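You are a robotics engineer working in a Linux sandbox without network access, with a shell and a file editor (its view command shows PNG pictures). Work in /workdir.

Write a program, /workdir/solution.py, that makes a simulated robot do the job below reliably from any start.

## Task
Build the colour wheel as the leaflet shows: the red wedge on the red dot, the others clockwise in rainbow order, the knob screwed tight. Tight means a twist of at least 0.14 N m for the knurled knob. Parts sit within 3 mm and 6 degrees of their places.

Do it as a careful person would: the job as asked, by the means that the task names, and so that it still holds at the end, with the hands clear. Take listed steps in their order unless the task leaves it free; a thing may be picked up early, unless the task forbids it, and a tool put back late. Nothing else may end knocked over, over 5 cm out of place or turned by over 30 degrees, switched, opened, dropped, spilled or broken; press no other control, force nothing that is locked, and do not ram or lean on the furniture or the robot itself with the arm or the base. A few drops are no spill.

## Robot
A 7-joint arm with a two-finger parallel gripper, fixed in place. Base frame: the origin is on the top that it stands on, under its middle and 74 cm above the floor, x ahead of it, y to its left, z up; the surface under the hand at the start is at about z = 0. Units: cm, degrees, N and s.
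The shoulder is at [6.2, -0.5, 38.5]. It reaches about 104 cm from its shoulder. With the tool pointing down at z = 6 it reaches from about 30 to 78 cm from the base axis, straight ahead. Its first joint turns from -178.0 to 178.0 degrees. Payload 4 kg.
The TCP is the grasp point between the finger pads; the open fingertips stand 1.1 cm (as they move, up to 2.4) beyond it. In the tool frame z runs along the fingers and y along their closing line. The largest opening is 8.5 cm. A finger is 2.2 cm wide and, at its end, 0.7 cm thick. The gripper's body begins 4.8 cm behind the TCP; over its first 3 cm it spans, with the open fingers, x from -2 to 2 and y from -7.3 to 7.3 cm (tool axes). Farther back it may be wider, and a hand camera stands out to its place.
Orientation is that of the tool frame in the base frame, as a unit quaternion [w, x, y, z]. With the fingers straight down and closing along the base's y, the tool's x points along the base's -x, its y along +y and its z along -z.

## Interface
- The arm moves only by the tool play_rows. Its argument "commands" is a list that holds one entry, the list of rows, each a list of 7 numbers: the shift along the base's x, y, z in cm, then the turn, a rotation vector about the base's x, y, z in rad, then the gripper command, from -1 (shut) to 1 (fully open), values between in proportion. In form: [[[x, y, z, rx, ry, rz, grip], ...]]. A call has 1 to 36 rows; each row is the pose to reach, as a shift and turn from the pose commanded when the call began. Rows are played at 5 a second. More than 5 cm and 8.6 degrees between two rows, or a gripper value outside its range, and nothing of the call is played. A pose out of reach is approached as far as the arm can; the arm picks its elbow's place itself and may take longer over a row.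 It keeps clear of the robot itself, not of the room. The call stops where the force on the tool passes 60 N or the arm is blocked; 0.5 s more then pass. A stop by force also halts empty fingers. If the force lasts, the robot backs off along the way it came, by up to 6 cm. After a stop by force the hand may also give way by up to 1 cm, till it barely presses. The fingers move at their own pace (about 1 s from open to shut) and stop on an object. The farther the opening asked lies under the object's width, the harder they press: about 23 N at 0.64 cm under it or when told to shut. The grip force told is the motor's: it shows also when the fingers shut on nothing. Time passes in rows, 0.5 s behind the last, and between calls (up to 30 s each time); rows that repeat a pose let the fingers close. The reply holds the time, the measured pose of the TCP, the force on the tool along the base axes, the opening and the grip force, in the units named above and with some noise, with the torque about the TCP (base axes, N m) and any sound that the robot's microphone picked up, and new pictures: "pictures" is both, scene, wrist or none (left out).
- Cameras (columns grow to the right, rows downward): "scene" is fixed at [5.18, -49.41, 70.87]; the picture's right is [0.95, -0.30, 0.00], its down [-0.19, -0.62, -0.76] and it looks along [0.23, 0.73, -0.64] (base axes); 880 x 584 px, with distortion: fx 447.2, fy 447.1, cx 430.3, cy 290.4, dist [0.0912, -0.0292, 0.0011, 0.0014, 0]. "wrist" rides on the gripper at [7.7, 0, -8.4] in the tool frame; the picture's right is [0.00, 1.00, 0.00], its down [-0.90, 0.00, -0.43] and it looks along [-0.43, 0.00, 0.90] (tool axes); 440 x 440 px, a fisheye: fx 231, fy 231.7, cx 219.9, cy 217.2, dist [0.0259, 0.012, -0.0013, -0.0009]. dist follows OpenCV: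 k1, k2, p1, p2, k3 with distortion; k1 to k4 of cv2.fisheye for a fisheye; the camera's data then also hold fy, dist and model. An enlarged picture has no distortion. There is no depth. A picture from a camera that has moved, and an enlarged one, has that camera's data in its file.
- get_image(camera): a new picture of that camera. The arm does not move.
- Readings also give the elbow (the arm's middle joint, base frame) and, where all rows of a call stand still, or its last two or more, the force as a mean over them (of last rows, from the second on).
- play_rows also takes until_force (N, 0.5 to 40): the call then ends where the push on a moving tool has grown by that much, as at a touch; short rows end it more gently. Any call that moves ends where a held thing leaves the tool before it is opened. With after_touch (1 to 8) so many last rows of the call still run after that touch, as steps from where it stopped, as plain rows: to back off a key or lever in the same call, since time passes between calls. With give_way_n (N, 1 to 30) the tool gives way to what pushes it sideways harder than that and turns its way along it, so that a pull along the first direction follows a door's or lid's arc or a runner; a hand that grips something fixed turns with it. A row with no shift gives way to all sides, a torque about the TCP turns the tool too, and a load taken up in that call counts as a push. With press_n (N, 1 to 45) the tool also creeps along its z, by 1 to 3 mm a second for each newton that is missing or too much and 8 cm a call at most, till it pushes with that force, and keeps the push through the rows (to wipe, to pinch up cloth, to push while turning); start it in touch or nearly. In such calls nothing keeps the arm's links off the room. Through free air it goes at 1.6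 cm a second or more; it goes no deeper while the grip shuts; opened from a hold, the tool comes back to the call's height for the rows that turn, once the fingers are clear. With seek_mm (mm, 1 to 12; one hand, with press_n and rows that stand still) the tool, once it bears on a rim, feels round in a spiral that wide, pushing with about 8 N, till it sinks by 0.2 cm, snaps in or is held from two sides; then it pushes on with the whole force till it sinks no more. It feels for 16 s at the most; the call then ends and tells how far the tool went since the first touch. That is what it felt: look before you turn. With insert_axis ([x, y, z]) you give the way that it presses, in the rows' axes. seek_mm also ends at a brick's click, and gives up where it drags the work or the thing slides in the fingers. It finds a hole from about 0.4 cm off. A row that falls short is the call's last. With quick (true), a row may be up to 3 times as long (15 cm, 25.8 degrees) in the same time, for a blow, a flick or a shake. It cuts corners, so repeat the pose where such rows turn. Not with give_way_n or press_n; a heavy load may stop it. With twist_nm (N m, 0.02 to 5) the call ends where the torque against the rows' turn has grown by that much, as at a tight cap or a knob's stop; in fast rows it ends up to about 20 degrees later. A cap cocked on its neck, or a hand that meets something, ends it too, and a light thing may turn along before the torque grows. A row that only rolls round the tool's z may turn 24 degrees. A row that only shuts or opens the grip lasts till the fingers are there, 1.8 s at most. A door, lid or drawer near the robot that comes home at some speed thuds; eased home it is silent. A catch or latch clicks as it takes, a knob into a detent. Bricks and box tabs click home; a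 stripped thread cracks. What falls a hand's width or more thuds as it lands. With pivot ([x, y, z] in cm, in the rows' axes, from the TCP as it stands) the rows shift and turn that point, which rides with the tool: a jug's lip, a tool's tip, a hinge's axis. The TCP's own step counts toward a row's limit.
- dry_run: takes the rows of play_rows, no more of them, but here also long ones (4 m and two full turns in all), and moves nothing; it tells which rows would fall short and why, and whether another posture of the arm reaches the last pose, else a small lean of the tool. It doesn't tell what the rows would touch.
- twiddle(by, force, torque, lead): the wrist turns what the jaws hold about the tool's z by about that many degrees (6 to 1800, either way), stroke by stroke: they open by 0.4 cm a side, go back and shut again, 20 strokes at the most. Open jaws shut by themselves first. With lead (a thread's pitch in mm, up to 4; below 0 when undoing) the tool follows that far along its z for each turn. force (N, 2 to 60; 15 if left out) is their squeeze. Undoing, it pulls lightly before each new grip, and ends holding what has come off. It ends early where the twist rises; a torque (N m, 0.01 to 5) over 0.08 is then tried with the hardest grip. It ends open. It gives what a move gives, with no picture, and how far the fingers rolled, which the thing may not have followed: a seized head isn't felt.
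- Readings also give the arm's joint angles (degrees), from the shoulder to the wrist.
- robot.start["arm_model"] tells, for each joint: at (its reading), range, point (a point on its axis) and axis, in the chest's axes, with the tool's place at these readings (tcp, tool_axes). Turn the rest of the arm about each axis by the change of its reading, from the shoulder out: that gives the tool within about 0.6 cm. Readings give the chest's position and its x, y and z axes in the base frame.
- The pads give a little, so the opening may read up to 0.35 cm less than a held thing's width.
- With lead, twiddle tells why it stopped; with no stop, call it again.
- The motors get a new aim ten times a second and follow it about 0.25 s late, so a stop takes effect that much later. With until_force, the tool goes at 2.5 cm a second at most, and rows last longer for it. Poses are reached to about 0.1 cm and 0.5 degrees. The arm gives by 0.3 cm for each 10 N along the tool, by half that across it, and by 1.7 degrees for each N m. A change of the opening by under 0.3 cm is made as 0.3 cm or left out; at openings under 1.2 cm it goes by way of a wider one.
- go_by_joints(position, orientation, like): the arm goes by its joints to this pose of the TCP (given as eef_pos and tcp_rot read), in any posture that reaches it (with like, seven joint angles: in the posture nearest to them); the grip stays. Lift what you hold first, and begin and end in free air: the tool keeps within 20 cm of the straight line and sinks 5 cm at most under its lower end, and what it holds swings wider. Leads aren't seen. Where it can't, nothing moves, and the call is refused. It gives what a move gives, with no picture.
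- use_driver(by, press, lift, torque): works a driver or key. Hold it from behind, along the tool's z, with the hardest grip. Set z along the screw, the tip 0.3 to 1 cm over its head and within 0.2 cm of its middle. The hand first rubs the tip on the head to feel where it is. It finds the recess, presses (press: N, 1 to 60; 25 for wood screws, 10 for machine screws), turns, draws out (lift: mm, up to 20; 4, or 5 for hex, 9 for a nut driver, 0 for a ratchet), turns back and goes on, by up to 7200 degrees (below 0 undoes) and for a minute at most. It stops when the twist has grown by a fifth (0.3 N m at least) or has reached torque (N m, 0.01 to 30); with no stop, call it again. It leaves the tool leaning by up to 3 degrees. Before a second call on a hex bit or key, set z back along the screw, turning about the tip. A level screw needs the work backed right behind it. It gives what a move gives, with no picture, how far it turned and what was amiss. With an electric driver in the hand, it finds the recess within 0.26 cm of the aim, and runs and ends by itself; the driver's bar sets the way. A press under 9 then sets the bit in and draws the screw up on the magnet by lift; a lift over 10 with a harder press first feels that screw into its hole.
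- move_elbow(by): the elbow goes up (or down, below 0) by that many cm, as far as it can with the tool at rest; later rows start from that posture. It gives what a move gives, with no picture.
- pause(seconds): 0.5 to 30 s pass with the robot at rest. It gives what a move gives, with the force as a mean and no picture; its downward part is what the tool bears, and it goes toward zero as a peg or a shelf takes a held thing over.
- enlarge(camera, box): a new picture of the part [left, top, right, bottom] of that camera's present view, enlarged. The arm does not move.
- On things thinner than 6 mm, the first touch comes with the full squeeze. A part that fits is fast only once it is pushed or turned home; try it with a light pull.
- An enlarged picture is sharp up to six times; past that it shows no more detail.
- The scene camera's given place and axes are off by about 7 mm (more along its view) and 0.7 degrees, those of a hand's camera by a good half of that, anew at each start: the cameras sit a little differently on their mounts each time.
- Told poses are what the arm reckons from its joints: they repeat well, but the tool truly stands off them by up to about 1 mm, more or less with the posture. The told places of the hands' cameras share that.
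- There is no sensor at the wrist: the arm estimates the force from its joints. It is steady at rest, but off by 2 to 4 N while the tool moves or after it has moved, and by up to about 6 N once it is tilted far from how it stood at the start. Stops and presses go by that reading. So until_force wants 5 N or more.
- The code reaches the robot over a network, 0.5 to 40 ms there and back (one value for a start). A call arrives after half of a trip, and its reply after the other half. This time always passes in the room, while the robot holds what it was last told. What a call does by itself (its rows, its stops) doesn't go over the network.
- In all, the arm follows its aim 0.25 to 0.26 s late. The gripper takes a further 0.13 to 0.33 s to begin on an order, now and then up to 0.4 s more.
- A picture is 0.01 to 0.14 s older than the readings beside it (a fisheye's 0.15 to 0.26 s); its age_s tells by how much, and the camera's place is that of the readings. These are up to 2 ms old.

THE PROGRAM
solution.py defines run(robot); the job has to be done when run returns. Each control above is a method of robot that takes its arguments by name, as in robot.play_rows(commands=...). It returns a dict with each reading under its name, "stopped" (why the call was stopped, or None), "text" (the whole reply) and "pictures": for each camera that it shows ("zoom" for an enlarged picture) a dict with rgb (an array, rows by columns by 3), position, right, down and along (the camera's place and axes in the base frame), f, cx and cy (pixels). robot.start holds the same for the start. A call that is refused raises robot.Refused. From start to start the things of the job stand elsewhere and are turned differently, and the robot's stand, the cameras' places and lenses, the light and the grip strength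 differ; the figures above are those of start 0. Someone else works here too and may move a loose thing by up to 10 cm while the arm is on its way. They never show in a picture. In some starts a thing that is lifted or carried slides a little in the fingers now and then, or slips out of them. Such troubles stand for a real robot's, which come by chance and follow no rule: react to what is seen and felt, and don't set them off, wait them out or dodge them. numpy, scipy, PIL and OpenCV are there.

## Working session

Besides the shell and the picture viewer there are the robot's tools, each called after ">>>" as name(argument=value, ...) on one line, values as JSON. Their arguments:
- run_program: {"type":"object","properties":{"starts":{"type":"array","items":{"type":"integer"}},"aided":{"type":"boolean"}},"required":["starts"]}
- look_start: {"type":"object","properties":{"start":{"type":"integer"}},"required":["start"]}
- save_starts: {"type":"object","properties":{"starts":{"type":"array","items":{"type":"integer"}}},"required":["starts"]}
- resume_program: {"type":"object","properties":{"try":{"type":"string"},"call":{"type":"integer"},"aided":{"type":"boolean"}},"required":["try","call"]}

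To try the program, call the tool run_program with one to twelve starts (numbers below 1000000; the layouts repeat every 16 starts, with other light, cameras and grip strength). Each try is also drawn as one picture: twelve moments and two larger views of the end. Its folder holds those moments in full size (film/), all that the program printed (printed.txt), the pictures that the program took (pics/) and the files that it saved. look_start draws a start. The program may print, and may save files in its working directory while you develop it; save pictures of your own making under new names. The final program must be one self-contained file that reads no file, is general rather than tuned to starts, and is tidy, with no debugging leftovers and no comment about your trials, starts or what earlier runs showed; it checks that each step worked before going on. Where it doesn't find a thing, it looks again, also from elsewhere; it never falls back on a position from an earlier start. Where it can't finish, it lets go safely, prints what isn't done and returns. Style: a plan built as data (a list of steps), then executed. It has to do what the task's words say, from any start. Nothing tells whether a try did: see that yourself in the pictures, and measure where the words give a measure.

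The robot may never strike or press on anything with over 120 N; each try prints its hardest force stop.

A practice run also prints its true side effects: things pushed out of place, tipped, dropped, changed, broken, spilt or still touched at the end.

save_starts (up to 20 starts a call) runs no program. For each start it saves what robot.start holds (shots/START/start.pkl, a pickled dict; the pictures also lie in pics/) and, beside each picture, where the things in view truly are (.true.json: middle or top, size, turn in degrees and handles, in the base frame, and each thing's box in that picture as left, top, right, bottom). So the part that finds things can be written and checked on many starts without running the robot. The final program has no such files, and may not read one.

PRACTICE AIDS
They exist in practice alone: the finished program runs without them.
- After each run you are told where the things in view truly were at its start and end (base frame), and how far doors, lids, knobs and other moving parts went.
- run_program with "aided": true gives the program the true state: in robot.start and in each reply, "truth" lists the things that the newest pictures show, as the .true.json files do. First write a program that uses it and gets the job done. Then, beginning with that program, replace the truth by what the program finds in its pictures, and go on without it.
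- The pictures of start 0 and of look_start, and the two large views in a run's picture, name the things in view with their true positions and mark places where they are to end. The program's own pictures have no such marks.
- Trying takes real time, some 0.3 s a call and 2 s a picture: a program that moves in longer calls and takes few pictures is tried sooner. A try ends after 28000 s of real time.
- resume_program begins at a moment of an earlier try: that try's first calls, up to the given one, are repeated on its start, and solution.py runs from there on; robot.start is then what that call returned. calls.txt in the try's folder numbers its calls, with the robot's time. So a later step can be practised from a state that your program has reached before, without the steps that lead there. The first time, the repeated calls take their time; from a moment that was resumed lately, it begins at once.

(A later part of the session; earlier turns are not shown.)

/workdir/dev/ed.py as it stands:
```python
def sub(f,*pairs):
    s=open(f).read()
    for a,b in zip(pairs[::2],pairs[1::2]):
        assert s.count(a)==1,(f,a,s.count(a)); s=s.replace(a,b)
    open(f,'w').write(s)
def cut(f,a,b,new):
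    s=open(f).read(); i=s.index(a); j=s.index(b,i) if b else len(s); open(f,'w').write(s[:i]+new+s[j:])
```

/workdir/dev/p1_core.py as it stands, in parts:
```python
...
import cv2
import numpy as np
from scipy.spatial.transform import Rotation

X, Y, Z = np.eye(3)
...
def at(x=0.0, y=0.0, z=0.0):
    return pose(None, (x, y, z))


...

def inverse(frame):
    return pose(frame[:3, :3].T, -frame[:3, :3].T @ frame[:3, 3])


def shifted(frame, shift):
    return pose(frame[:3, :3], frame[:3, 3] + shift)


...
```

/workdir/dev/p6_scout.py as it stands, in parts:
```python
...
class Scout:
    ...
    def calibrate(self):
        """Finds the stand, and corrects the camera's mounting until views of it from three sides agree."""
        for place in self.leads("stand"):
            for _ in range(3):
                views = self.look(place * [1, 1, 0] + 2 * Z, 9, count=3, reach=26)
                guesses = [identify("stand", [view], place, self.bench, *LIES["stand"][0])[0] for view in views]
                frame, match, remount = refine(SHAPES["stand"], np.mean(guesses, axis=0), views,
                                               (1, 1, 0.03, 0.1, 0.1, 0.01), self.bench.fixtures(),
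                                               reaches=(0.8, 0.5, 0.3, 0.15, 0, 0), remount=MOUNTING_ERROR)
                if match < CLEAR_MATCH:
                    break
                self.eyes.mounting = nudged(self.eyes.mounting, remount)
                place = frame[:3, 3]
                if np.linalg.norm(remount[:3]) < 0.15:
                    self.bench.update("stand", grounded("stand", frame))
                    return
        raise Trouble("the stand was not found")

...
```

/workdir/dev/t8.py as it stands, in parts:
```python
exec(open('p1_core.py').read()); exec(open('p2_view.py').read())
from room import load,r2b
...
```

>>> run_program(starts=[0,1,2,3,5,7,11,13], aided=true)

```text
start 0: the program ran to its end; ended at 802 s after 394 calls; force stops 0; side effects: none; picture: runs/017_start0/film.png
truly, at the start (base frame, cm): spindle stand middle [49.0, 17.3, 4.6], turned -54.0 degrees; brass bush middle [72.3, 43.6, 1.3], turned 49.0 degrees; pocket wheel middle [73.3, 24.3, 2.5], turned -84.0 degrees; red wedge middle [37.6, -16.4, 2.2], turned -132.0 degrees; orange wedge middle [45.8, -4.1, 2.2], turned -131.0 degrees; yellow wedge middle [45.0, -20.5, 1.7], turned 44.0 degrees; green wedge middle [38.3, 5.9, 1.9], turned 170.0 degrees; teal wedge middle [39.6, -25.9, 1.7], turned 116.0 degrees; blue wedge middle [27.4, -11.4, 2.2], turned -144.0 degrees; purple wedge middle [35.9, -9.3, 2.2], turned -132.0 degrees; knurled knob middle [56.5, 28.8, 2.2], turned 142.0 degrees; wheel board middle [70.4, 27.0, 0.6], turned -134.0 degrees
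truly, at the end (base frame, cm): spindle stand middle [49.0, 17.3, 4.6], turned -54.0 degrees; pocket wheel middle [49.1, 17.3, 6.8], turned -91.0 degrees; red wedge middle [54.3, 17.3, 6.9], turned -91.0 degrees; orange wedge middle [52.2, 13.3, 6.9], turned -142.0 degrees; yellow wedge middle [47.8, 12.3, 6.9], turned 167.0 degrees; green wedge middle [44.5, 15.1, 6.9], turned 115.0 degrees; teal wedge middle [44.5, 19.6, 6.9], turned 64.0 degrees; blue wedge middle [48.0, 22.4, 6.9], turned 12.0 degrees; purple wedge middle [52.3, 21.3, 6.9], turned -39.0 degrees; knurled knob middle [50.1, -0.8, 1.0], turned 117.0 degrees; wheel board middle [70.4, 27.0, 0.6], turned -134.0 degrees; wedge board middle [35.9, -9.3, 0.6], turned -135.0 degrees; colour wheel leaflet middle [72.3, -9.6, 13.3], turned -137.0 degrees
Could not put the blue wedge in its pocket yet: the blue is not seen in its seat
Could not put the purple wedge in its pocket yet: the wheel is no longer where it was
Could not put the knob on the spindle yet: no grasp was found for the knob
Could not put the knob on the spindle yet: the wheel is no longer where it was
                                                                                                                                                                                        ~~~~~~~~~~~~^^^^^^^^^^^^^^
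  File "solution.py", line 74, in turn_between
    return Rotation.from_matrix(b[:3, :3] @ a[:3, :3].T).as_rotvec()
           ~~~~~~~~~~~~~~~~~~~~^^^^^^^^^^^^^^^^^^^^^^^^^
  File "scipy/spatial/transform/_rotation.pyx", line 1143, in scipy.spatial.transform._rotation.Rotation.from_matrix
ValueError: Non-positive determinant (left-handed or null coordinate frame) in rotation matrix 0: [[ 1.16e+13 -9.17e+11 -4.29e+11]
 [-9.17e+11  7.23e+10  3.38e+10]
 [-4.29e+11  3.38e+10  1.58e+10]].

start 1: the program ran to its end; ended at 167 s after 78 calls; force stops 0; side effects: none; picture: runs/017_start1/film.png
truly, at the start (base frame, cm): spindle stand middle [37.2, 35.7, 4.6], turned -134.0 degrees; brass bush middle [-2.8, 23.0, 1.3], turned 22.0 degrees; pocket wheel middle [11.2, 35.9, 2.5], turned 50.0 degrees; red wedge middle [68.7, 36.4, 2.2], turned 8.0 degrees; orange wedge middle [51.9, 29.7, 2.2], turned -34.0 degrees; yellow wedge middle [57.0, 43.2, 2.2], turned -53.0 degrees; green wedge middle [57.9, 20.0, 2.2], turned 178.0 degrees; teal wedge middle [69.8, 43.3, 2.2], turned -4.0 degrees; blue wedge middle [68.7, 27.4, 2.2], turned -9.0 degrees; purple wedge middle [61.2, 31.9, 2.2], turned 3.0 degrees; knurled knob middle [15.2, 23.1, 2.2], turned 0.0 degrees; wheel board middle [11.2, 31.9, 0.6], turned 0.0 degrees; colour wheel leaflet middle [35.2, 58.5, 13.3], turned 0.0 degrees
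truly, at the end (base frame, cm): spindle stand middle [37.2, 35.7, 4.6], turned -134.0 degrees; brass bush middle [-2.8, 23.0, 1.3], turned 22.0 degrees; pocket wheel middle [11.2, 35.9, 2.5], turned 50.0 degrees; red wedge middle [68.7, 36.4, 2.2], turned 8.0 degrees; orange wedge middle [51.9, 29.7, 2.2], turned -34.0 degrees; yellow wedge middle [57.0, 43.2, 2.2], turned -53.0 degrees; green wedge middle [57.9, 20.0, 2.2], turned 178.0 degrees; teal wedge middle [69.8, 43.3, 2.2], turned -4.0 degrees; blue wedge middle [68.7, 27.4, 2.2], turned -9.0 degrees; purple wedge middle [61.2, 31.9, 2.2], turned 3.0 degrees; knurled knob middle [15.2, 23.1, 2.2], turned 0.0 degrees; wheel board middle [11.2, 31.9, 0.6], turned 0.0 degrees; blue t-shirt middle [-13.6, 43.8, 3.5], its own corners (two of the hem, then the upper outer ends) [[-14.1, 35.8, 0.2], [-15.9, 43.4, 0.1], [-3.8, 45.5, 0.1], [-20.9, 37.8, 0.3]], the middle of its top edge [-8.3, 53.1, 0.2], 17% lying open; colour wheel leaflet middle [35.2, 58.5, 13.3], turned 0.0 degrees
Could not put the bush on the spindle yet: no free way for the arm
Could not put the bush on the spindle yet: no viewpoint within reach
Could not put the bush on the spindle yet: no viewpoint within reach
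Could not put the bush on the spindle yet: no viewpoint within reach
][:3,3]} r{np.degrees(turn_between(f[0],r.frame))}")
                                                                                                                                                                                         ~~~~~~~~~~~~^^^^^^^^^^^^^^
  File "solution.py", line 74, in turn_between
    return Rotation.from_matrix(b[:3, :3] @ a[:3, :3].T).as_rotvec()
           ~~~~~~~~~~~~~~~~~~~~^^^^^^^^^^^^^^^^^^^^^^^^^
  File "scipy/spatial/transform/_rotation.pyx", line 1143, in scipy.spatial.transform._rotation.Rotation.from_matrix
ValueError: Non-positive determinant (left-handed or null coordinate frame) in rotation matrix 0: [[ 0. -0.  0.]
 [-0.  0. -0.]
 [ 0. -0.  0.]].

start 2: the program ran to its end; ended at 710 s after 323 calls; force stops 0; side effects: none; picture: runs/017_start2/film.png
truly, at the start (base frame, cm): spindle stand middle [32.6, -36.9, 4.6], turned -80.0 degrees; brass bush middle [16.8, -6.3, 1.3], turned 0.0 degrees; pocket wheel middle [38.9, -15.5, 2.5], turned 95.0 degrees; red wedge middle [36.4, -68.7, 2.2], turned -82.0 degrees; orange wedge middle [27.2, -49.2, 2.1], turned -32.0 degrees; yellow wedge middle [46.2, -70.6, 1.8], turned -121.0 degrees; green wedge middle [18.0, -50.4, 1.9], turned 41.0 degrees; teal wedge middle [41.9, -49.0, 2.0], turned 30.0 degrees; blue wedge middle [27.4, -68.7, 2.2], turned -99.0 degrees; purple wedge middle [27.9, -59.3, 2.2], turned -20.0 degrees; knurled knob middle [26.4, -11.9, 2.2], turned 137.0 degrees; wedge board middle [32.0, -61.2, 0.6], turned -90.0 degrees
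truly, at the end (base frame, cm): spindle stand middle [32.6, -36.9, 4.6], turned -80.0 degrees; pocket wheel middle [32.5, -36.9, 6.8], turned 30.0 degrees; red wedge middle [30.0, -32.4, 6.8], turned 30.0 degrees; orange wedge middle [34.4, -32.2, 6.8], turned -21.0 degrees; yellow wedge middle [47.4, -66.6, 2.0], turned 22.0 degrees; green wedge middle [18.0, -50.4, 1.9], turned 41.0 degrees; teal wedge middle [41.9, -49.0, 2.0], turned 30.0 degrees; blue wedge middle [27.4, -68.7, 2.2], turned -99.0 degrees; purple wedge middle [27.9, -59.3, 2.2], turned -20.0 degrees; knurled knob middle [26.4, -11.9, 2.2], turned 137.0 degrees; wedge board middle [32.0, -61.2, 0.6], turned -90.0 degrees; rag tub middle [39.9, -84.9, 3.5], turned -90.0 degrees; polishing cloth middle [37.9, -88.6, 3.4], its own corners [[36.3, -77.2, 0.5], [41.8, -86.0, 0.5], [45.2, -95.3, -3.2], [29.2, -86.9, 1.0]], 18% lying open; colour wheel leaflet middle [58.5, -35.2, 13.3], turned -90.0 degrees
Could not put the yellow wedge in its pocket yet: no free way for the arm
While clearing the hand: no free way for the arm
While clearing the hand: no free way for the arm
While clearing the hand: no free way for the arm
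Could not put the yellow wedge in its pocket yet: no grasp was found for the yellow
Could not put the yellow wedge in its pocket yet: no grasp was found for the yellow
Could not put the yellow wedge in its pocket yet: no grasp was found for the yellow
Could not put the yellow wedge in its pocket yet: no grasp was found for the yellow
Could not put the yellow wedge in its pocket yet: no grasp was found for the yellow
Not done: put the yellow wedge in its pocket; put the green wedge in its pocket; put the teal wedge in its pocket; put the blue wedge in its pocket; put the purple wedge in its pocket; check the wedges; put the knob on the spindle; screw the knob tight; take the hand away

start 3: the program ran to its end; ended at 759 s after 373 calls; force stops 0; side effects: none; picture: runs/017_start3/film.png
truly, at the start (base frame, cm): spindle stand middle [28.0, -34.2, 4.6], turned 82.0 degrees; brass bush middle [14.9, -3.5, 1.3], turned 3.0 degrees; pocket wheel middle [36.9, -8.7, 2.5], turned 92.0 degrees; red wedge middle [36.4, -68.7, 2.2], turned -82.0 degrees; orange wedge middle [24.4, -61.1, 2.2], turned -165.0 degrees; yellow wedge middle [44.7, -68.7, 2.2], turned 87.0 degrees; green wedge middle [16.6, -51.3, 1.0], turned 79.0 degrees; teal wedge middle [36.4, -53.7, 2.2], turned -80.0 degrees; blue wedge middle [27.4, -68.7, 2.2], turned -99.0 degrees; purple wedge middle [31.9, -61.2, 2.2], turned -87.0 degrees; knurled knob middle [22.9, -19.4, 2.2], turned -4.0 degrees; wedge board middle [32.0, -61.2, 0.6], turned -90.0 degrees
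truly, at the end (base frame, cm): spindle stand middle [29.8, -35.1, 4.6], turned 62.0 degrees; pocket wheel middle [29.8, -35.1, 6.8], turned 6.0 degrees; red wedge middle [29.3, -30.0, 6.9], turned 6.0 degrees; orange wedge middle [33.5, -31.6, 6.9], turned -45.0 degrees; yellow wedge middle [34.9, -35.8, 6.9], turned -96.0 degrees; green wedge middle [32.5, -39.6, 6.9], turned -148.0 degrees; teal wedge middle [28.1, -40.0, 6.9], turned 161.0 degrees; blue wedge middle [24.9, -36.7, 6.9], turned 108.0 degrees; purple wedge middle [25.5, -32.3, 6.9], turned 57.0 degrees; knurled knob middle [29.8, -35.1, 9.8], turned -66.0 degrees; wheel board middle [32.6, -10.3, 0.6], turned -92.0 degrees; colour wheel leaflet middle [58.0, -37.7, 13.3], turned -92.0 degrees; wedge board middle [32.0, -61.2, 0.6], turned -90.0 degrees
Could not screw the knob tight yet: the knob does not come home
Could not screw the knob tight yet: the wheel is no longer where it was
Could not screw the knob tight yet: the wheel is no longer where it was
Could not screw the knob tight yet: the wheel is no longer where it was
Could not screw the knob tight yet: the wheel is no longer where it was
Could not screw the knob tight yet: the wheel is no longer where it was
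Not done: screw the knob tight; take the hand away

start 5: the program ran to its end; ended at 713 s after 352 calls; force stops 0; side effects: none; picture: runs/017_start5/film.png
truly, at the start (base frame, cm): spindle stand middle [47.4, 17.0, 4.6], turned 104.0 degrees; brass bush middle [64.1, 41.6, 1.0], turned 44.0 degrees; pocket wheel middle [72.7, 21.5, 2.5], turned 48.0 degrees; red wedge middle [34.3, -18.9, 2.2], turned -9.0 degrees; orange wedge middle [43.5, 0.4, 1.9], turned -51.0 degrees; yellow wedge middle [40.1, -25.8, 1.8], turned 147.0 degrees; green wedge middle [29.8, 0.3, 2.2], turned -123.0 degrees; teal wedge middle [50.1, -5.2, 1.8], turned -65.0 degrees; blue wedge middle [27.4, -11.4, 2.2], turned -144.0 degrees; purple wedge middle [35.9, -9.3, 2.2], turned -132.0 degrees; knurled knob middle [62.1, 33.2, 2.2], turned -58.0 degrees; wedge board middle [35.9, -9.3, 0.6], turned -135.0 degrees; rag tub middle [24.8, -31.7, 3.5], turned -135.0 degrees; polishing cloth middle [20.8, -32.9, 3.4], its own corners [[27.7, -23.7, 0.5], [25.3, -33.8, 0.5], [21.2, -42.8, -3.2], [15.9, -25.5, 1.0]], 18% lying open
truly, at the end (base frame, cm): spindle stand middle [47.4, 17.0, 4.6], turned 104.0 degrees; pocket wheel middle [47.4, 17.0, 6.8], turned 32.0 degrees; red wedge middle [44.8, 21.4, 6.9], turned 32.0 degrees; orange wedge middle [49.2, 21.8, 6.9], turned -19.0 degrees; yellow wedge middle [52.3, 18.7, 6.9], turned -72.0 degrees; green wedge middle [51.7, 14.3, 6.9], turned -123.0 degrees; teal wedge middle [47.9, 11.9, 6.9], turned -174.0 degrees; blue wedge middle [43.8, 13.4, 6.9], turned 134.0 degrees; purple wedge middle [42.3, 17.6, 6.9], turned 83.0 degrees; knurled knob middle [62.1, 33.2, 2.2], turned -58.0 degrees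; wedge board middle [35.9, -9.3, 0.6], turned -135.0 degrees; wheel board middle [72.4, 27.3, 0.6], turned -138.0 degrees; colour wheel leaflet middle [74.7, -7.1, 13.3], turned -133.0 degrees
Could not put the blue wedge in its pocket yet: the blue is not seen in its seat
Could not put the purple wedge in its pocket yet: the purple is not seen in its seat
                                                                                                                                                                                        ~~~~~~~~~~~~^^^^^^^^^^^^^^
  File "solution.py", line 74, in turn_between
    return Rotation.from_matrix(b[:3, :3] @ a[:3, :3].T).as_rotvec()
           ~~~~~~~~~~~~~~~~~~~~^^^^^^^^^^^^^^^^^^^^^^^^^
  File "scipy/spatial/transform/_rotation.pyx", line 1143, in scipy.spatial.transform._rotation.Rotation.from_matrix
ValueError: Non-positive determinant (left-handed or null coordinate frame) in rotation matrix 0: [[ 3.47e+17 -1.57e+17 -6.52e+16]
 [-1.57e+17  7.14e+16  2.95e+16]
 [-6.52e+16  2.95e+16  1.22e+16]].

start 7: the program ran to its end; ended at 916 s after 353 calls; force stops 0; side effects: none; picture: runs/017_start7/film.png
truly, at the start (base frame, cm): spindle stand middle [33.1, 45.5, 4.6], turned -10.0 degrees; brass bush middle [13.8, 69.5, 1.3], turned 139.0 degrees; pocket wheel middle [35.9, 68.8, 2.5], turned -40.0 degrees; red wedge middle [36.5, 11.3, 2.2], turned -82.0 degrees; orange wedge middle [28.1, 29.8, 2.2], turned -32.0 degrees; yellow wedge middle [44.3, 9.0, 2.2], turned -23.0 degrees; green wedge middle [23.2, 18.8, 2.2], turned -95.0 degrees; teal wedge middle [39.3, 27.5, 2.2], turned -136.0 degrees; blue wedge middle [27.5, 11.3, 2.2], turned -99.0 degrees; purple wedge middle [32.0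, 18.8, 2.2], turned -87.0 degrees; knurled knob middle [20.0, 62.7, 2.2], turned -146.0 degrees
truly, at the end (base frame, cm): spindle stand middle [33.1, 45.4, 4.6], turned -10.0 degrees; pocket wheel middle [33.1, 45.4, 6.8], turned -90.0 degrees; red wedge middle [38.2, 45.4, 6.9], turned -91.0 degrees; orange wedge middle [36.3, 41.5, 6.9], turned -141.0 degrees; yellow wedge middle [32.0, 40.5, 6.9], turned 167.0 degrees; green wedge middle [28.5, 43.2, 6.9], turned 116.0 degrees; teal wedge middle [28.5, 47.7, 6.9], turned 65.0 degrees; blue wedge middle [31.9, 50.4, 6.9], turned 13.0 degrees; purple wedge middle [36.3, 49.5, 6.9], turned -38.0 degrees; knurled knob middle [33.1, 45.4, 9.2], turned -172.0 degrees; colour wheel leaflet middle [58.5, 44.8, 13.3], turned -90.0 degrees; wheel board middle [31.9, 68.8, 0.6], turned -90.0 degrees; wedge board middle [32.0, 18.8, 0.6], turned -90.0 degrees
The colour wheel is built and its knob is tight.

start 11: the program ran to its end; ended at 675 s after 343 calls; force stops 0; side effects: none; picture: runs/017_start11/film.png
truly, at the start (base frame, cm): spindle stand middle [21.4, 44.3, 4.6], turned 165.0 degrees; brass bush middle [17.6, 80.7, 1.3], turned 144.0 degrees; pocket wheel middle [36.4, 62.9, 2.5], turned 94.0 degrees; red wedge middle [35.7, 10.5, 2.2], turned -48.0 degrees; orange wedge middle [31.7, 30.3, 2.2], turned 121.0 degrees; yellow wedge middle [40.8, 18.8, 2.2], turned -86.0 degrees; green wedge middle [21.4, 19.7, 2.2], turned 88.0 degrees; teal wedge middle [39.5, 27.7, 2.2], turned -81.0 degrees; blue wedge middle [27.5, 11.3, 2.2], turned -99.0 degrees; purple wedge middle [32.0, 21.8, 2.2], turned -140.0 degrees; knurled knob middle [17.9, 64.2, 1.5], turned -57.0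 degrees; wedge board middle [32.0, 18.8, 0.6], turned -90.0 degrees
truly, at the end (base frame, cm): spindle stand middle [21.4, 44.3, 4.6], turned 165.0 degrees; pocket wheel middle [21.4, 44.3, 6.8], turned 91.0 degrees; red wedge middle [16.3, 44.2, 6.9], turned 92.0 degrees; orange wedge middle [18.1, 48.3, 6.9], turned 40.0 degrees; yellow wedge middle [22.4, 49.4, 6.9], turned -12.0 degrees; green wedge middle [25.9, 46.7, 6.9], turned -63.0 degrees; teal wedge middle [26.0, 42.3, 6.9], turned -115.0 degrees; blue wedge middle [22.7, 39.4, 6.9], turned -166.0 degrees; purple wedge middle [18.3, 40.2, 6.9], turned 143.0 degrees; knurled knob middle [17.9, 64.2, 1.5], turned -57.0 degrees; wedge board middle [32.0, 18.8, 0.6], turned -90.0 degrees; colour wheel leaflet middle [58.5, 44.8, 13.3], turned -90.0 degrees; wheel board middle [31.9, 68.8, 0.6], turned -90.0 degrees
Could not put the purple wedge in its pocket yet: the wheel is no longer where it was
Could not check the wedges yet: not in its pocket at first: orange, green
  s = (x.conj() * x).real
me))}")
                                                                                                                                                                                         ~~~~~~~~~~~~^^^^^^^^^^^^^^
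  File "solution.py", line 74, in turn_between
    return Rotation.from_matrix(b[:3, :3] @ a[:3, :3].T).as_rotvec()
           ~~~~~~~~~~~~~~~~~~~~^^^^^^^^^^^^^^^^^^^^^^^^^
  File "scipy/spatial/transform/_rotation.pyx", line 1143, in scipy.spatial.transform._rotation.Rotation.from_matrix
ValueError: Non-positive determinant (left-handed or null coordinate frame) in rotation matrix 0: [[3.95e+82 3.32e+82 1.78e+82]
 [3.32e+82 2.78e+82 1.49e+82]
 [1.78e+82 1.49e+82 8.02e+81]].

start 13: the program ran to its end; ended at 728 s after 371 calls; force stops 0; side effects: none; picture: runs/017_start13/film.png
truly, at the start (base frame, cm): spindle stand middle [32.1, 49.5, 4.6], turned 89.0 degrees; brass bush middle [19.0, 80.4, 2.5], turned -81.0 degrees; pocket wheel middle [35.9, 73.8, 2.5], turned -40.0 degrees; red wedge middle [36.5, 16.3, 2.2], turned -82.0 degrees; orange wedge middle [18.1, 33.0, 1.8], turned 91.0 degrees; yellow wedge middle [44.2, 23.1, 2.2], turned 157.0 degrees; green wedge middle [28.0, 34.8, 2.2], turned -69.0 degrees; teal wedge middle [41.4, 33.1, 2.2], turned -135.0 degrees; blue wedge middle [27.5, 16.3, 2.2], turned -99.0 degrees; purple wedge middle [32.0, 23.8, 2.2], turned -87.0 degrees; knurled knob middle [17.1, 67.3, 1.6], turned -90.0 degrees; colour wheel leaflet middle [58.2, 51.7, 13.3], turned -91.0 degrees; wedge board middle [32.0, 23.8, 0.6], turned -90.0 degrees; wheel board middle [31.9, 73.8, 0.6], turned -90.0 degrees
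truly, at the end (base frame, cm): spindle stand middle [32.1, 49.5, 4.6], turned 89.0 degrees; pocket wheel middle [32.1, 49.5, 6.8], turned -27.0 degrees; red wedge middle [34.5, 54.1, 6.9], turned -26.0 degrees; orange wedge middle [37.2, 50.6, 6.9], turned -79.0 degrees; yellow wedge middle [36.0, 46.3, 6.9], turned -130.0 degrees; green wedge middle [32.0, 44.4, 6.9], turned 179.0 degrees; teal wedge middle [28.1, 46.4, 6.9], turned 128.0 degrees; blue wedge middle [27.1, 50.7, 6.9], turned 76.0 degrees; purple wedge middle [30.0, 54.2, 6.9], turned 25.0 degrees; knurled knob middle [17.8, 67.5, 1.5], turned -64.0 degrees; wedge board middle [32.0, 23.8, 0.6], turned -90.0 degrees; colour wheel leaflet middle [58.2, 51.7, 13.3], turned -91.0 degrees; wheel board middle [31.9, 73.8, 0.6], turned -90.0 degrees
Could not put the yellow wedge in its pocket yet: the yellow is not seen in its seat
Could not put the blue wedge in its pocket yet: the blue is not seen in its seat
Could not put the purple wedge in its pocket yet: the wheel is no longer where it was
Could not put the knob on the spindle yet: the knob slipped out of the fingers
  s = (x.conj() * x).real
solution.py:746: RuntimeWarning: overflow encountered in matmul
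  points, pixels, normals = shape.visible(nudged(pivot, steps) @ local, view.corrected(steps[6:]), screen)
solution.py:53: RuntimeWarning: invalid value encountered in matmul
  return np.asarray(points) @ frame[:3, :3].T + frame[:3, 3]
  r = _umath_linalg.det(a, signature=signature)
                                                                                                                                                                               ~~~~~~~~~~~~^^^^^^^^^^^^^^
  File "solution.py", line 74, in turn_between
    return Rotation.from_matrix(b[:3, :3] @ a[:3, :3].T).as_rotvec()
           ~~~~~~~~~~~~~~~~~~~~^^^^^^^^^^^^^^^^^^^^^^^^^
  File "scipy/spatial/transform/_rotation.pyx", line 1143, in scipy.spatial.transform._rotation.Rotation.from_matrix
ValueError: Non-positive determinant (left-handed or null coordinate frame) in rotation matrix 0: [[ 7.35e+129  4.99e+129 -4.13e+129]
 [ 4.99e+129  3.38e+129 -2.80e+129]
 [-4.13e+129 -2.80e+129  2.32e+129]].
```

```bash
cd /workdir/dev; python3 - <<'E'
from ed import *
cut('p1_core.py','def inverse(frame):','def shifted','')
sub('p1_core.py','import numpy as np\n','import numpy as np\nfrom numpy.linalg import inv as inverse\n')
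sub('p6_scout.py','np.mean(guesses, axis=0), views','at(*np.mean(guesses, axis=0)[:3, 3]), views')
E
cat > tr.sh <<'E'
#!/bin/bash
# tr.sh run from to [width]
sed -n "/$2/,/${3:-NEVER}/p" /workdir/runs/$1*/trace.txt | grep -v -e 'track #' -e 'sink #' -e 'regard_held #' -e 'seen_in_seat #' -e '=search' | sed -e 's/the force on the tool changed.*tool got//' -e 's/play_rows //' -e "s/{'until_force': /{uf/" | cut -c1-${4:-170}
E
chmod +x tr.sh; ./tr.sh 017_start1/ 'STEP put the bush' | head -24; echo; ./tr.sh 017_start2 'STEP put the yellow' | head -40; echo; ./tr.sh 017_start3 'STEP put the knob' | head -24; echo;  ./tr.sh 017_start13 'STEP put the knob' | head -14
```

```text
   406  STEP put the yellow wedge in its pocket #190
   406  examine #190 yellow [ 45.82 -70.57   2.06]
   415   =identify yellow v[44, 45] m0.57 [ 46.11 -70.57   1.92] t18.9 y-34.9 err[-0.09  0.03  0.12] T19 dy-3.9 
   415  =choose_grasp yellow goals1 z7.0 none 
   415  =choose_grasp yellow goals12 z1.0 c3.8+1.2 w5.33 o7.1 pitch28 roll0 tilt24 q[-51.  75.   0.  25.  19.  64. -11.] 
   415  pick #195 yellow
   423   =track [ 46.33 -70.5    1.78] t19.0 y-34.7 err[ 0.13  0.1  -0.02] T19 dy-3.7 
   440  =pick w5.32 
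   440  set_down #206 yellow
   440   !! no free way for the arm
   440  recover #206 
   440   set_down #206 yellow
   440    !! no free way for the arm
   440   set_down #206 yellow
   440    !! no free way for the arm
   440   set_down #206 yellow
   440    !! no free way for the arm
   440  STEP put the yellow wedge in its pocket #206
   440  examine #206 wheel [ 32.43 -36.9    5.6 ]
   443  overlook #207 [ 32.43 -36.9    2.2 ]
   443   !! no free way for the arm
   443  overlook #207 [ 29.01 -35.16   2.18]
   443   !! no free way for the arm
   443  overlook #207 [ 46.   -36.27   2.19]
   443   !! no free way for the arm
   443  overlook #207 [ 31.83 -60.18   2.2 ]
   443   !! no free way for the arm
   443  overlook #207 [  9.93 -46.02   2.19]
   450  examine #211 wheel [ 29.93 -38.22   6.75]
   457   =identify wheel v[49, 50] m0.35 [ 32.46 -36.84   5.64] t1.5 y119.5 err[-0.04  0.1   0.14] T2 dy-0.5 (3s)
   457   =track [ 32.52 -36.9    5.58] t1.6 y119.6 err[0.02 0.03 0.08] T2 dy-0.4 
   457  =seen_in_seat False err[-9.95 31.22  4.96] T90 dy-95.3 
   457  overlook #215 [ 49.29 -68.68   2.2 ]
   468  =identify yellow v[51, 52] m0.25 [ 47.34 -66.63   1.2 ] t17.2 y70.8 err[-0.06 -0.03 -0.8 ] T90 dy-41.2 
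   468  examine #219 yellow [ 49.29 -68.68  13.53]
   478   =identify yellow v[53, 54] m0.00 [ 48.11 -69.35   6.59] t14.2 y-0.3 err[ 0.71 -2.75  4.59] T90 dy-112.3 
   478   =identify yellow v[53, 54] m0.00 [ 47.89 -70.18   9.39] t63.6 y100.2 err[ 0.49 -3.58  7.39] T90 dy-11.8 (3s)
   478  overlook #223 [ 49.29 -68.68   2.2 ]
   489  examine #227 yellow [ 47.24 -66.73   2.2 ]
   496   =identify yellow v[57, 58] m0.12 [ 46.95 -65.47   1.73] t6.0 y178.7 err[-0.45  1.13 -0.27] T90 dy66.7 

   638  STEP put the knob on the spindle #318
   638  examine #318 knob [ 22.61 -19.42   2.38]
   648   =identify knob v[68, 69] m0.60 [ 22.83 -19.47   2.08] t3.4 y0.8 err[-0.07 -0.07 -0.12] T0 dy0.0 
   648  =choose_grasp knob goals12 z9.9 c1.4+1.7 w3.2 o5.0 pitch14 roll0 tilt14 q[-45.  32.   0. 128.   7.  34.   9.] 
   648  pick #322 knob
   660   =track [ 22.86 -19.36   2.21] t0.2 y0.7 err[-0.04  0.04  0.01] T0 dy0.0 
   676  =pick w3.18 
   678  =track [ 28.02 -34.17   5.59] t0.3 y117.2 err[0.03 0.03 0.09] T0 dy-0.8 
   678   =refine steady m0.67 d[-0.03 -0.04 -0.03] r[ 0.13 -0.36 -0.05] 
   678  =regard_held [ 28.09 -34.26  12.89] t0.3 y-1.4 err[-0.01  0.04  0.09] T0 dy0.0 (4s)
   692   #344 {uf6} -> stopped in row 11:  | p [ 28.32 -34.4   11.91] F [0.6, -1.5, 2.1] w 3.18  {}
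   692  =sink True short[-0.02  0.01  0.14] 
   697  =seen_in_seat True err[0.05 0.02 0.04] T0 dy0.0 
   697  STEP screw the knob tight #348
   701  =track [ 28.02 -34.14   5.56] t0.5 y122.0 err[-0.07  0.06  0.06] T0 dy4.0 
   719  #358 twiddle {'lead': 1.25, 'by': 1100, 'force': 15, 'torque': 0.12} -> the arm was blocked (forearm on something outside); the commanded pose is now the measured
   722  #359 twiddle {'lead': 1.25, 'by': 1100, 'force': 15, 'torque': 0.12} -> the arm was blocked (forearm on something outside); the commanded pose is now the measured
   744  #360 twiddle {'lead': 1.25, 'by': 1100, 'force': 15, 'torque': 0.12} -> the arm was blocked (forearm on something outside); the commanded pose is now the measured
   747  #361 twiddle {'lead': 1.25, 'by': 1100, 'force': 15, 'torque': 0.12} -> the jaws are shut, and hold nothing | p [ 29.22 -36.17  14.46] F [0.9, -1.2, 0.7] w 0.0  {
   749  #362 twiddle {'lead': 1.25, 'by': 1100, 'force': 15, 'torque': 0.12} -> the jaws are shut, and hold nothing | p [ 29.22 -36.18  14.46] F [0.9, -1.1, 0.8] w 0.0  {
   749  recover #362 
   749  STEP screw the knob tight #362
   755   !! the wheel is no longer where it was
   755  recover #365 

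   640  STEP put the knob on the spindle #326
   640  examine #326 knob [38.36 82.52  0.54]
   651   =identify knob v[75, 76] m0.31 [40.15 81.95  2.45] t81.7 y0.0 err[23.05 14.65  0.85] T90 dy0.0 
   651   =identify knob v[75, 76] m0.37 [36.92 82.65  1.35] t98.3 y0.1 err[19.82 15.35 -0.25] T90 dy0.0 
   651  overlook #330 [38.36 82.52  2.2 ]
   659  examine #334 knob [17.66 69.02  2.2 ]
   666   =identify knob v[79, 80] m0.64 [17.06 67.29  1.75] t90.1 y92.1 err[-0.04 -0.01  0.15] T90 dy0.0 
   666  =choose_grasp knob goals12 z9.8 c7.0+0.5 w3.2 o5.0 pitch70 roll0 tilt20 q[90. 67.  0. 43. 21. 73. 83.] 
   666  pick #338 knob
   672   =track [17.18 67.3   1.56] t90.0 y88.8 err[ 0.08 -0.   -0.04] T90 dy0.0 
   686   #349 {} -> stopped in row 5: the held thing left the tool; the commanded pose is now the measured one | p [16.38 67.4   6.65] F [-2.0, 0.5, -0.7] w 0.0  {}
   686   !! the knob slipped out of the fingers
   686  recover #349 
   689  STEP put the knob on the spindle #350sed: can't read /workdir/runs/017_start1/*/trace.txt: No such file or directory
```

```bash
cd /workdir/dev; sed -i 's#runs/$1\*/#runs/$1/#' tr.sh; ./tr.sh 017_start1 'STEP find the wheel' | head -24; grep -n -i twiddle ../runs/017_start3/calls.txt | cut -c1-200 | head -3; ls ../runs/017_start3 ../runs/017_start3/film; grep -h 'off ' ../runs/017*/trace.txt | head; grep -h '=pick\|left the tool\|blocked' ../runs/017*/trace.txt | awk '{print $2,$3}' | sort | uniq -c | sort -rn | head -20 | tr '\n' ' '
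```

```text
    40  STEP find the wheel, bush and knob #23
    40  overlook #23 [ 9.29 27.95  2.21]
    69  =locate_prop wheel board m0.34 
    69  =identify wheel v[11, 12] m0.45 [11.27 35.84  1.23] t0.7 y139.9 err[ 0.07 -0.04  0.03] T0 dy-0.1 
    69  =identify wheel v[11, 12] m0.11 [ 8.22 29.85  0.1 ] t2.6 y13.2 err[-3.01 -6.1  -1.1 ] T0 dy-126.8 
    69  =identify bush v[11, 12] m0.57 [-2.09 22.98  2.14] t89.8 y28.6 err[ 0.71 -0.02  0.84] T0 dy0.0 
    69  =identify knob v[11, 12] m0.55 [15.37 23.31  2.14] t16.1 y-3.2 err[ 0.17  0.21 -0.06] T0 dy0.0 
    69  =identify knob v[11, 12] m0.00 [31.44 33.89  1.49] t59.3 y-15.1 err[16.24 10.79 -0.71] T0 dy0.0 
    69  =identify knob v[11, 12] m0.27 [14.13 17.16  1.31] t80.6 y-0.5 err[-1.07 -5.94 -0.89] T0 dy0.0 
    69  STEP put the bush on the spindle #29
    69  examine #29 bush [-2.09 22.98  2.2 ]
    87  overlook #31 [-2.09 22.98  2.2 ]
    91   !! no viewpoint within reach
    91  overlook #33 [ 9.29 27.95  2.21]
    97  examine #38 bush [-2.51 23.15  2.21]
   106   =identify bush v[17, 18] m0.67 [-2.71 22.99  1.38] t0.1 y-6.6 err[ 0.09 -0.01  0.08] T0 dy0.0 
   106  =choose_grasp bush goals12 z4.3 c4.7+10.4 w2.0 o3.8 pitch36 roll0 tilt36 q[ 55.  66. -60.  98.  32.  76. -57.] 
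   106  pick #43 bush
   106   !! no free way for the arm
   106  recover #43 
   106  STEP put the bush on the spindle #43
   106  examine #43 stand [37.24 35.64  0.  ]
   116   =identify stand v[19, 20] m0.56 [37.22 35.6   0.03] t0.0 y0.0 err[ 0.02 -0.1   0.08] T0 dy0.0 
   116   =track [37.22 35.6   0.07] t0.0 y0.0 err[ 0.02 -0.1   0.12] T0 dy0.0 
358:358 718.8 s twiddle
359:359 722.4 s twiddle
360:360 744.5 s twiddle
../runs/017_start3:
calls.txt
film
film.png
pics
printed.txt
solution.py
trace.txt
views.pkl

../runs/017_start3/film:
00_0s.png
01_20s.png
02_80s.png
03_114s.png
04_149s.png
05_191s.png
06_246s.png
07_310s.png
08_392s.png
09_487s.png
10_611s.png
11_759s.png
     4   =travel off 0.17 [ 18.  41.  -2.  74.   1.  65. 130.] want [ 19.  41.   0.  75.   0.  65. 131.] 
    42   =travel off 0.04 [ 51.  -2. -14. 130.  10.  38. 138.] want [ 65.  -2.   0. 131.  11.  38. 137.] 
   256   =travel off 0.16 [-65.  73.   1.  27.   1.  74. -17.] want [-65.  73.   0.  27.   2.  74. -18.] 
   397   =travel off 0.18 [-80.  49.  -1.  87.   1.  44. 139.] want [-79.  49.   0.  87.   0.  44. 139.] 
     22 =pick w4.28       7 =pick w4.29       6 =pick w4.27       5 =pick w4.32       4 =pick w2.0       3 =pick w5.32       2 =pick w2.01       2 =pick w1.92       1 =pick w5.36       1 =pick w5.33       1 =pick w4.36       1 =pick w4.3       1 =pick w3.2       1 =pick w3.18       1 =pick w3.12       1 =pick w2.09       1 =pick w2.08       1 =pick w2.07       1 =pick w2.03       1 =pick w2.02 
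```

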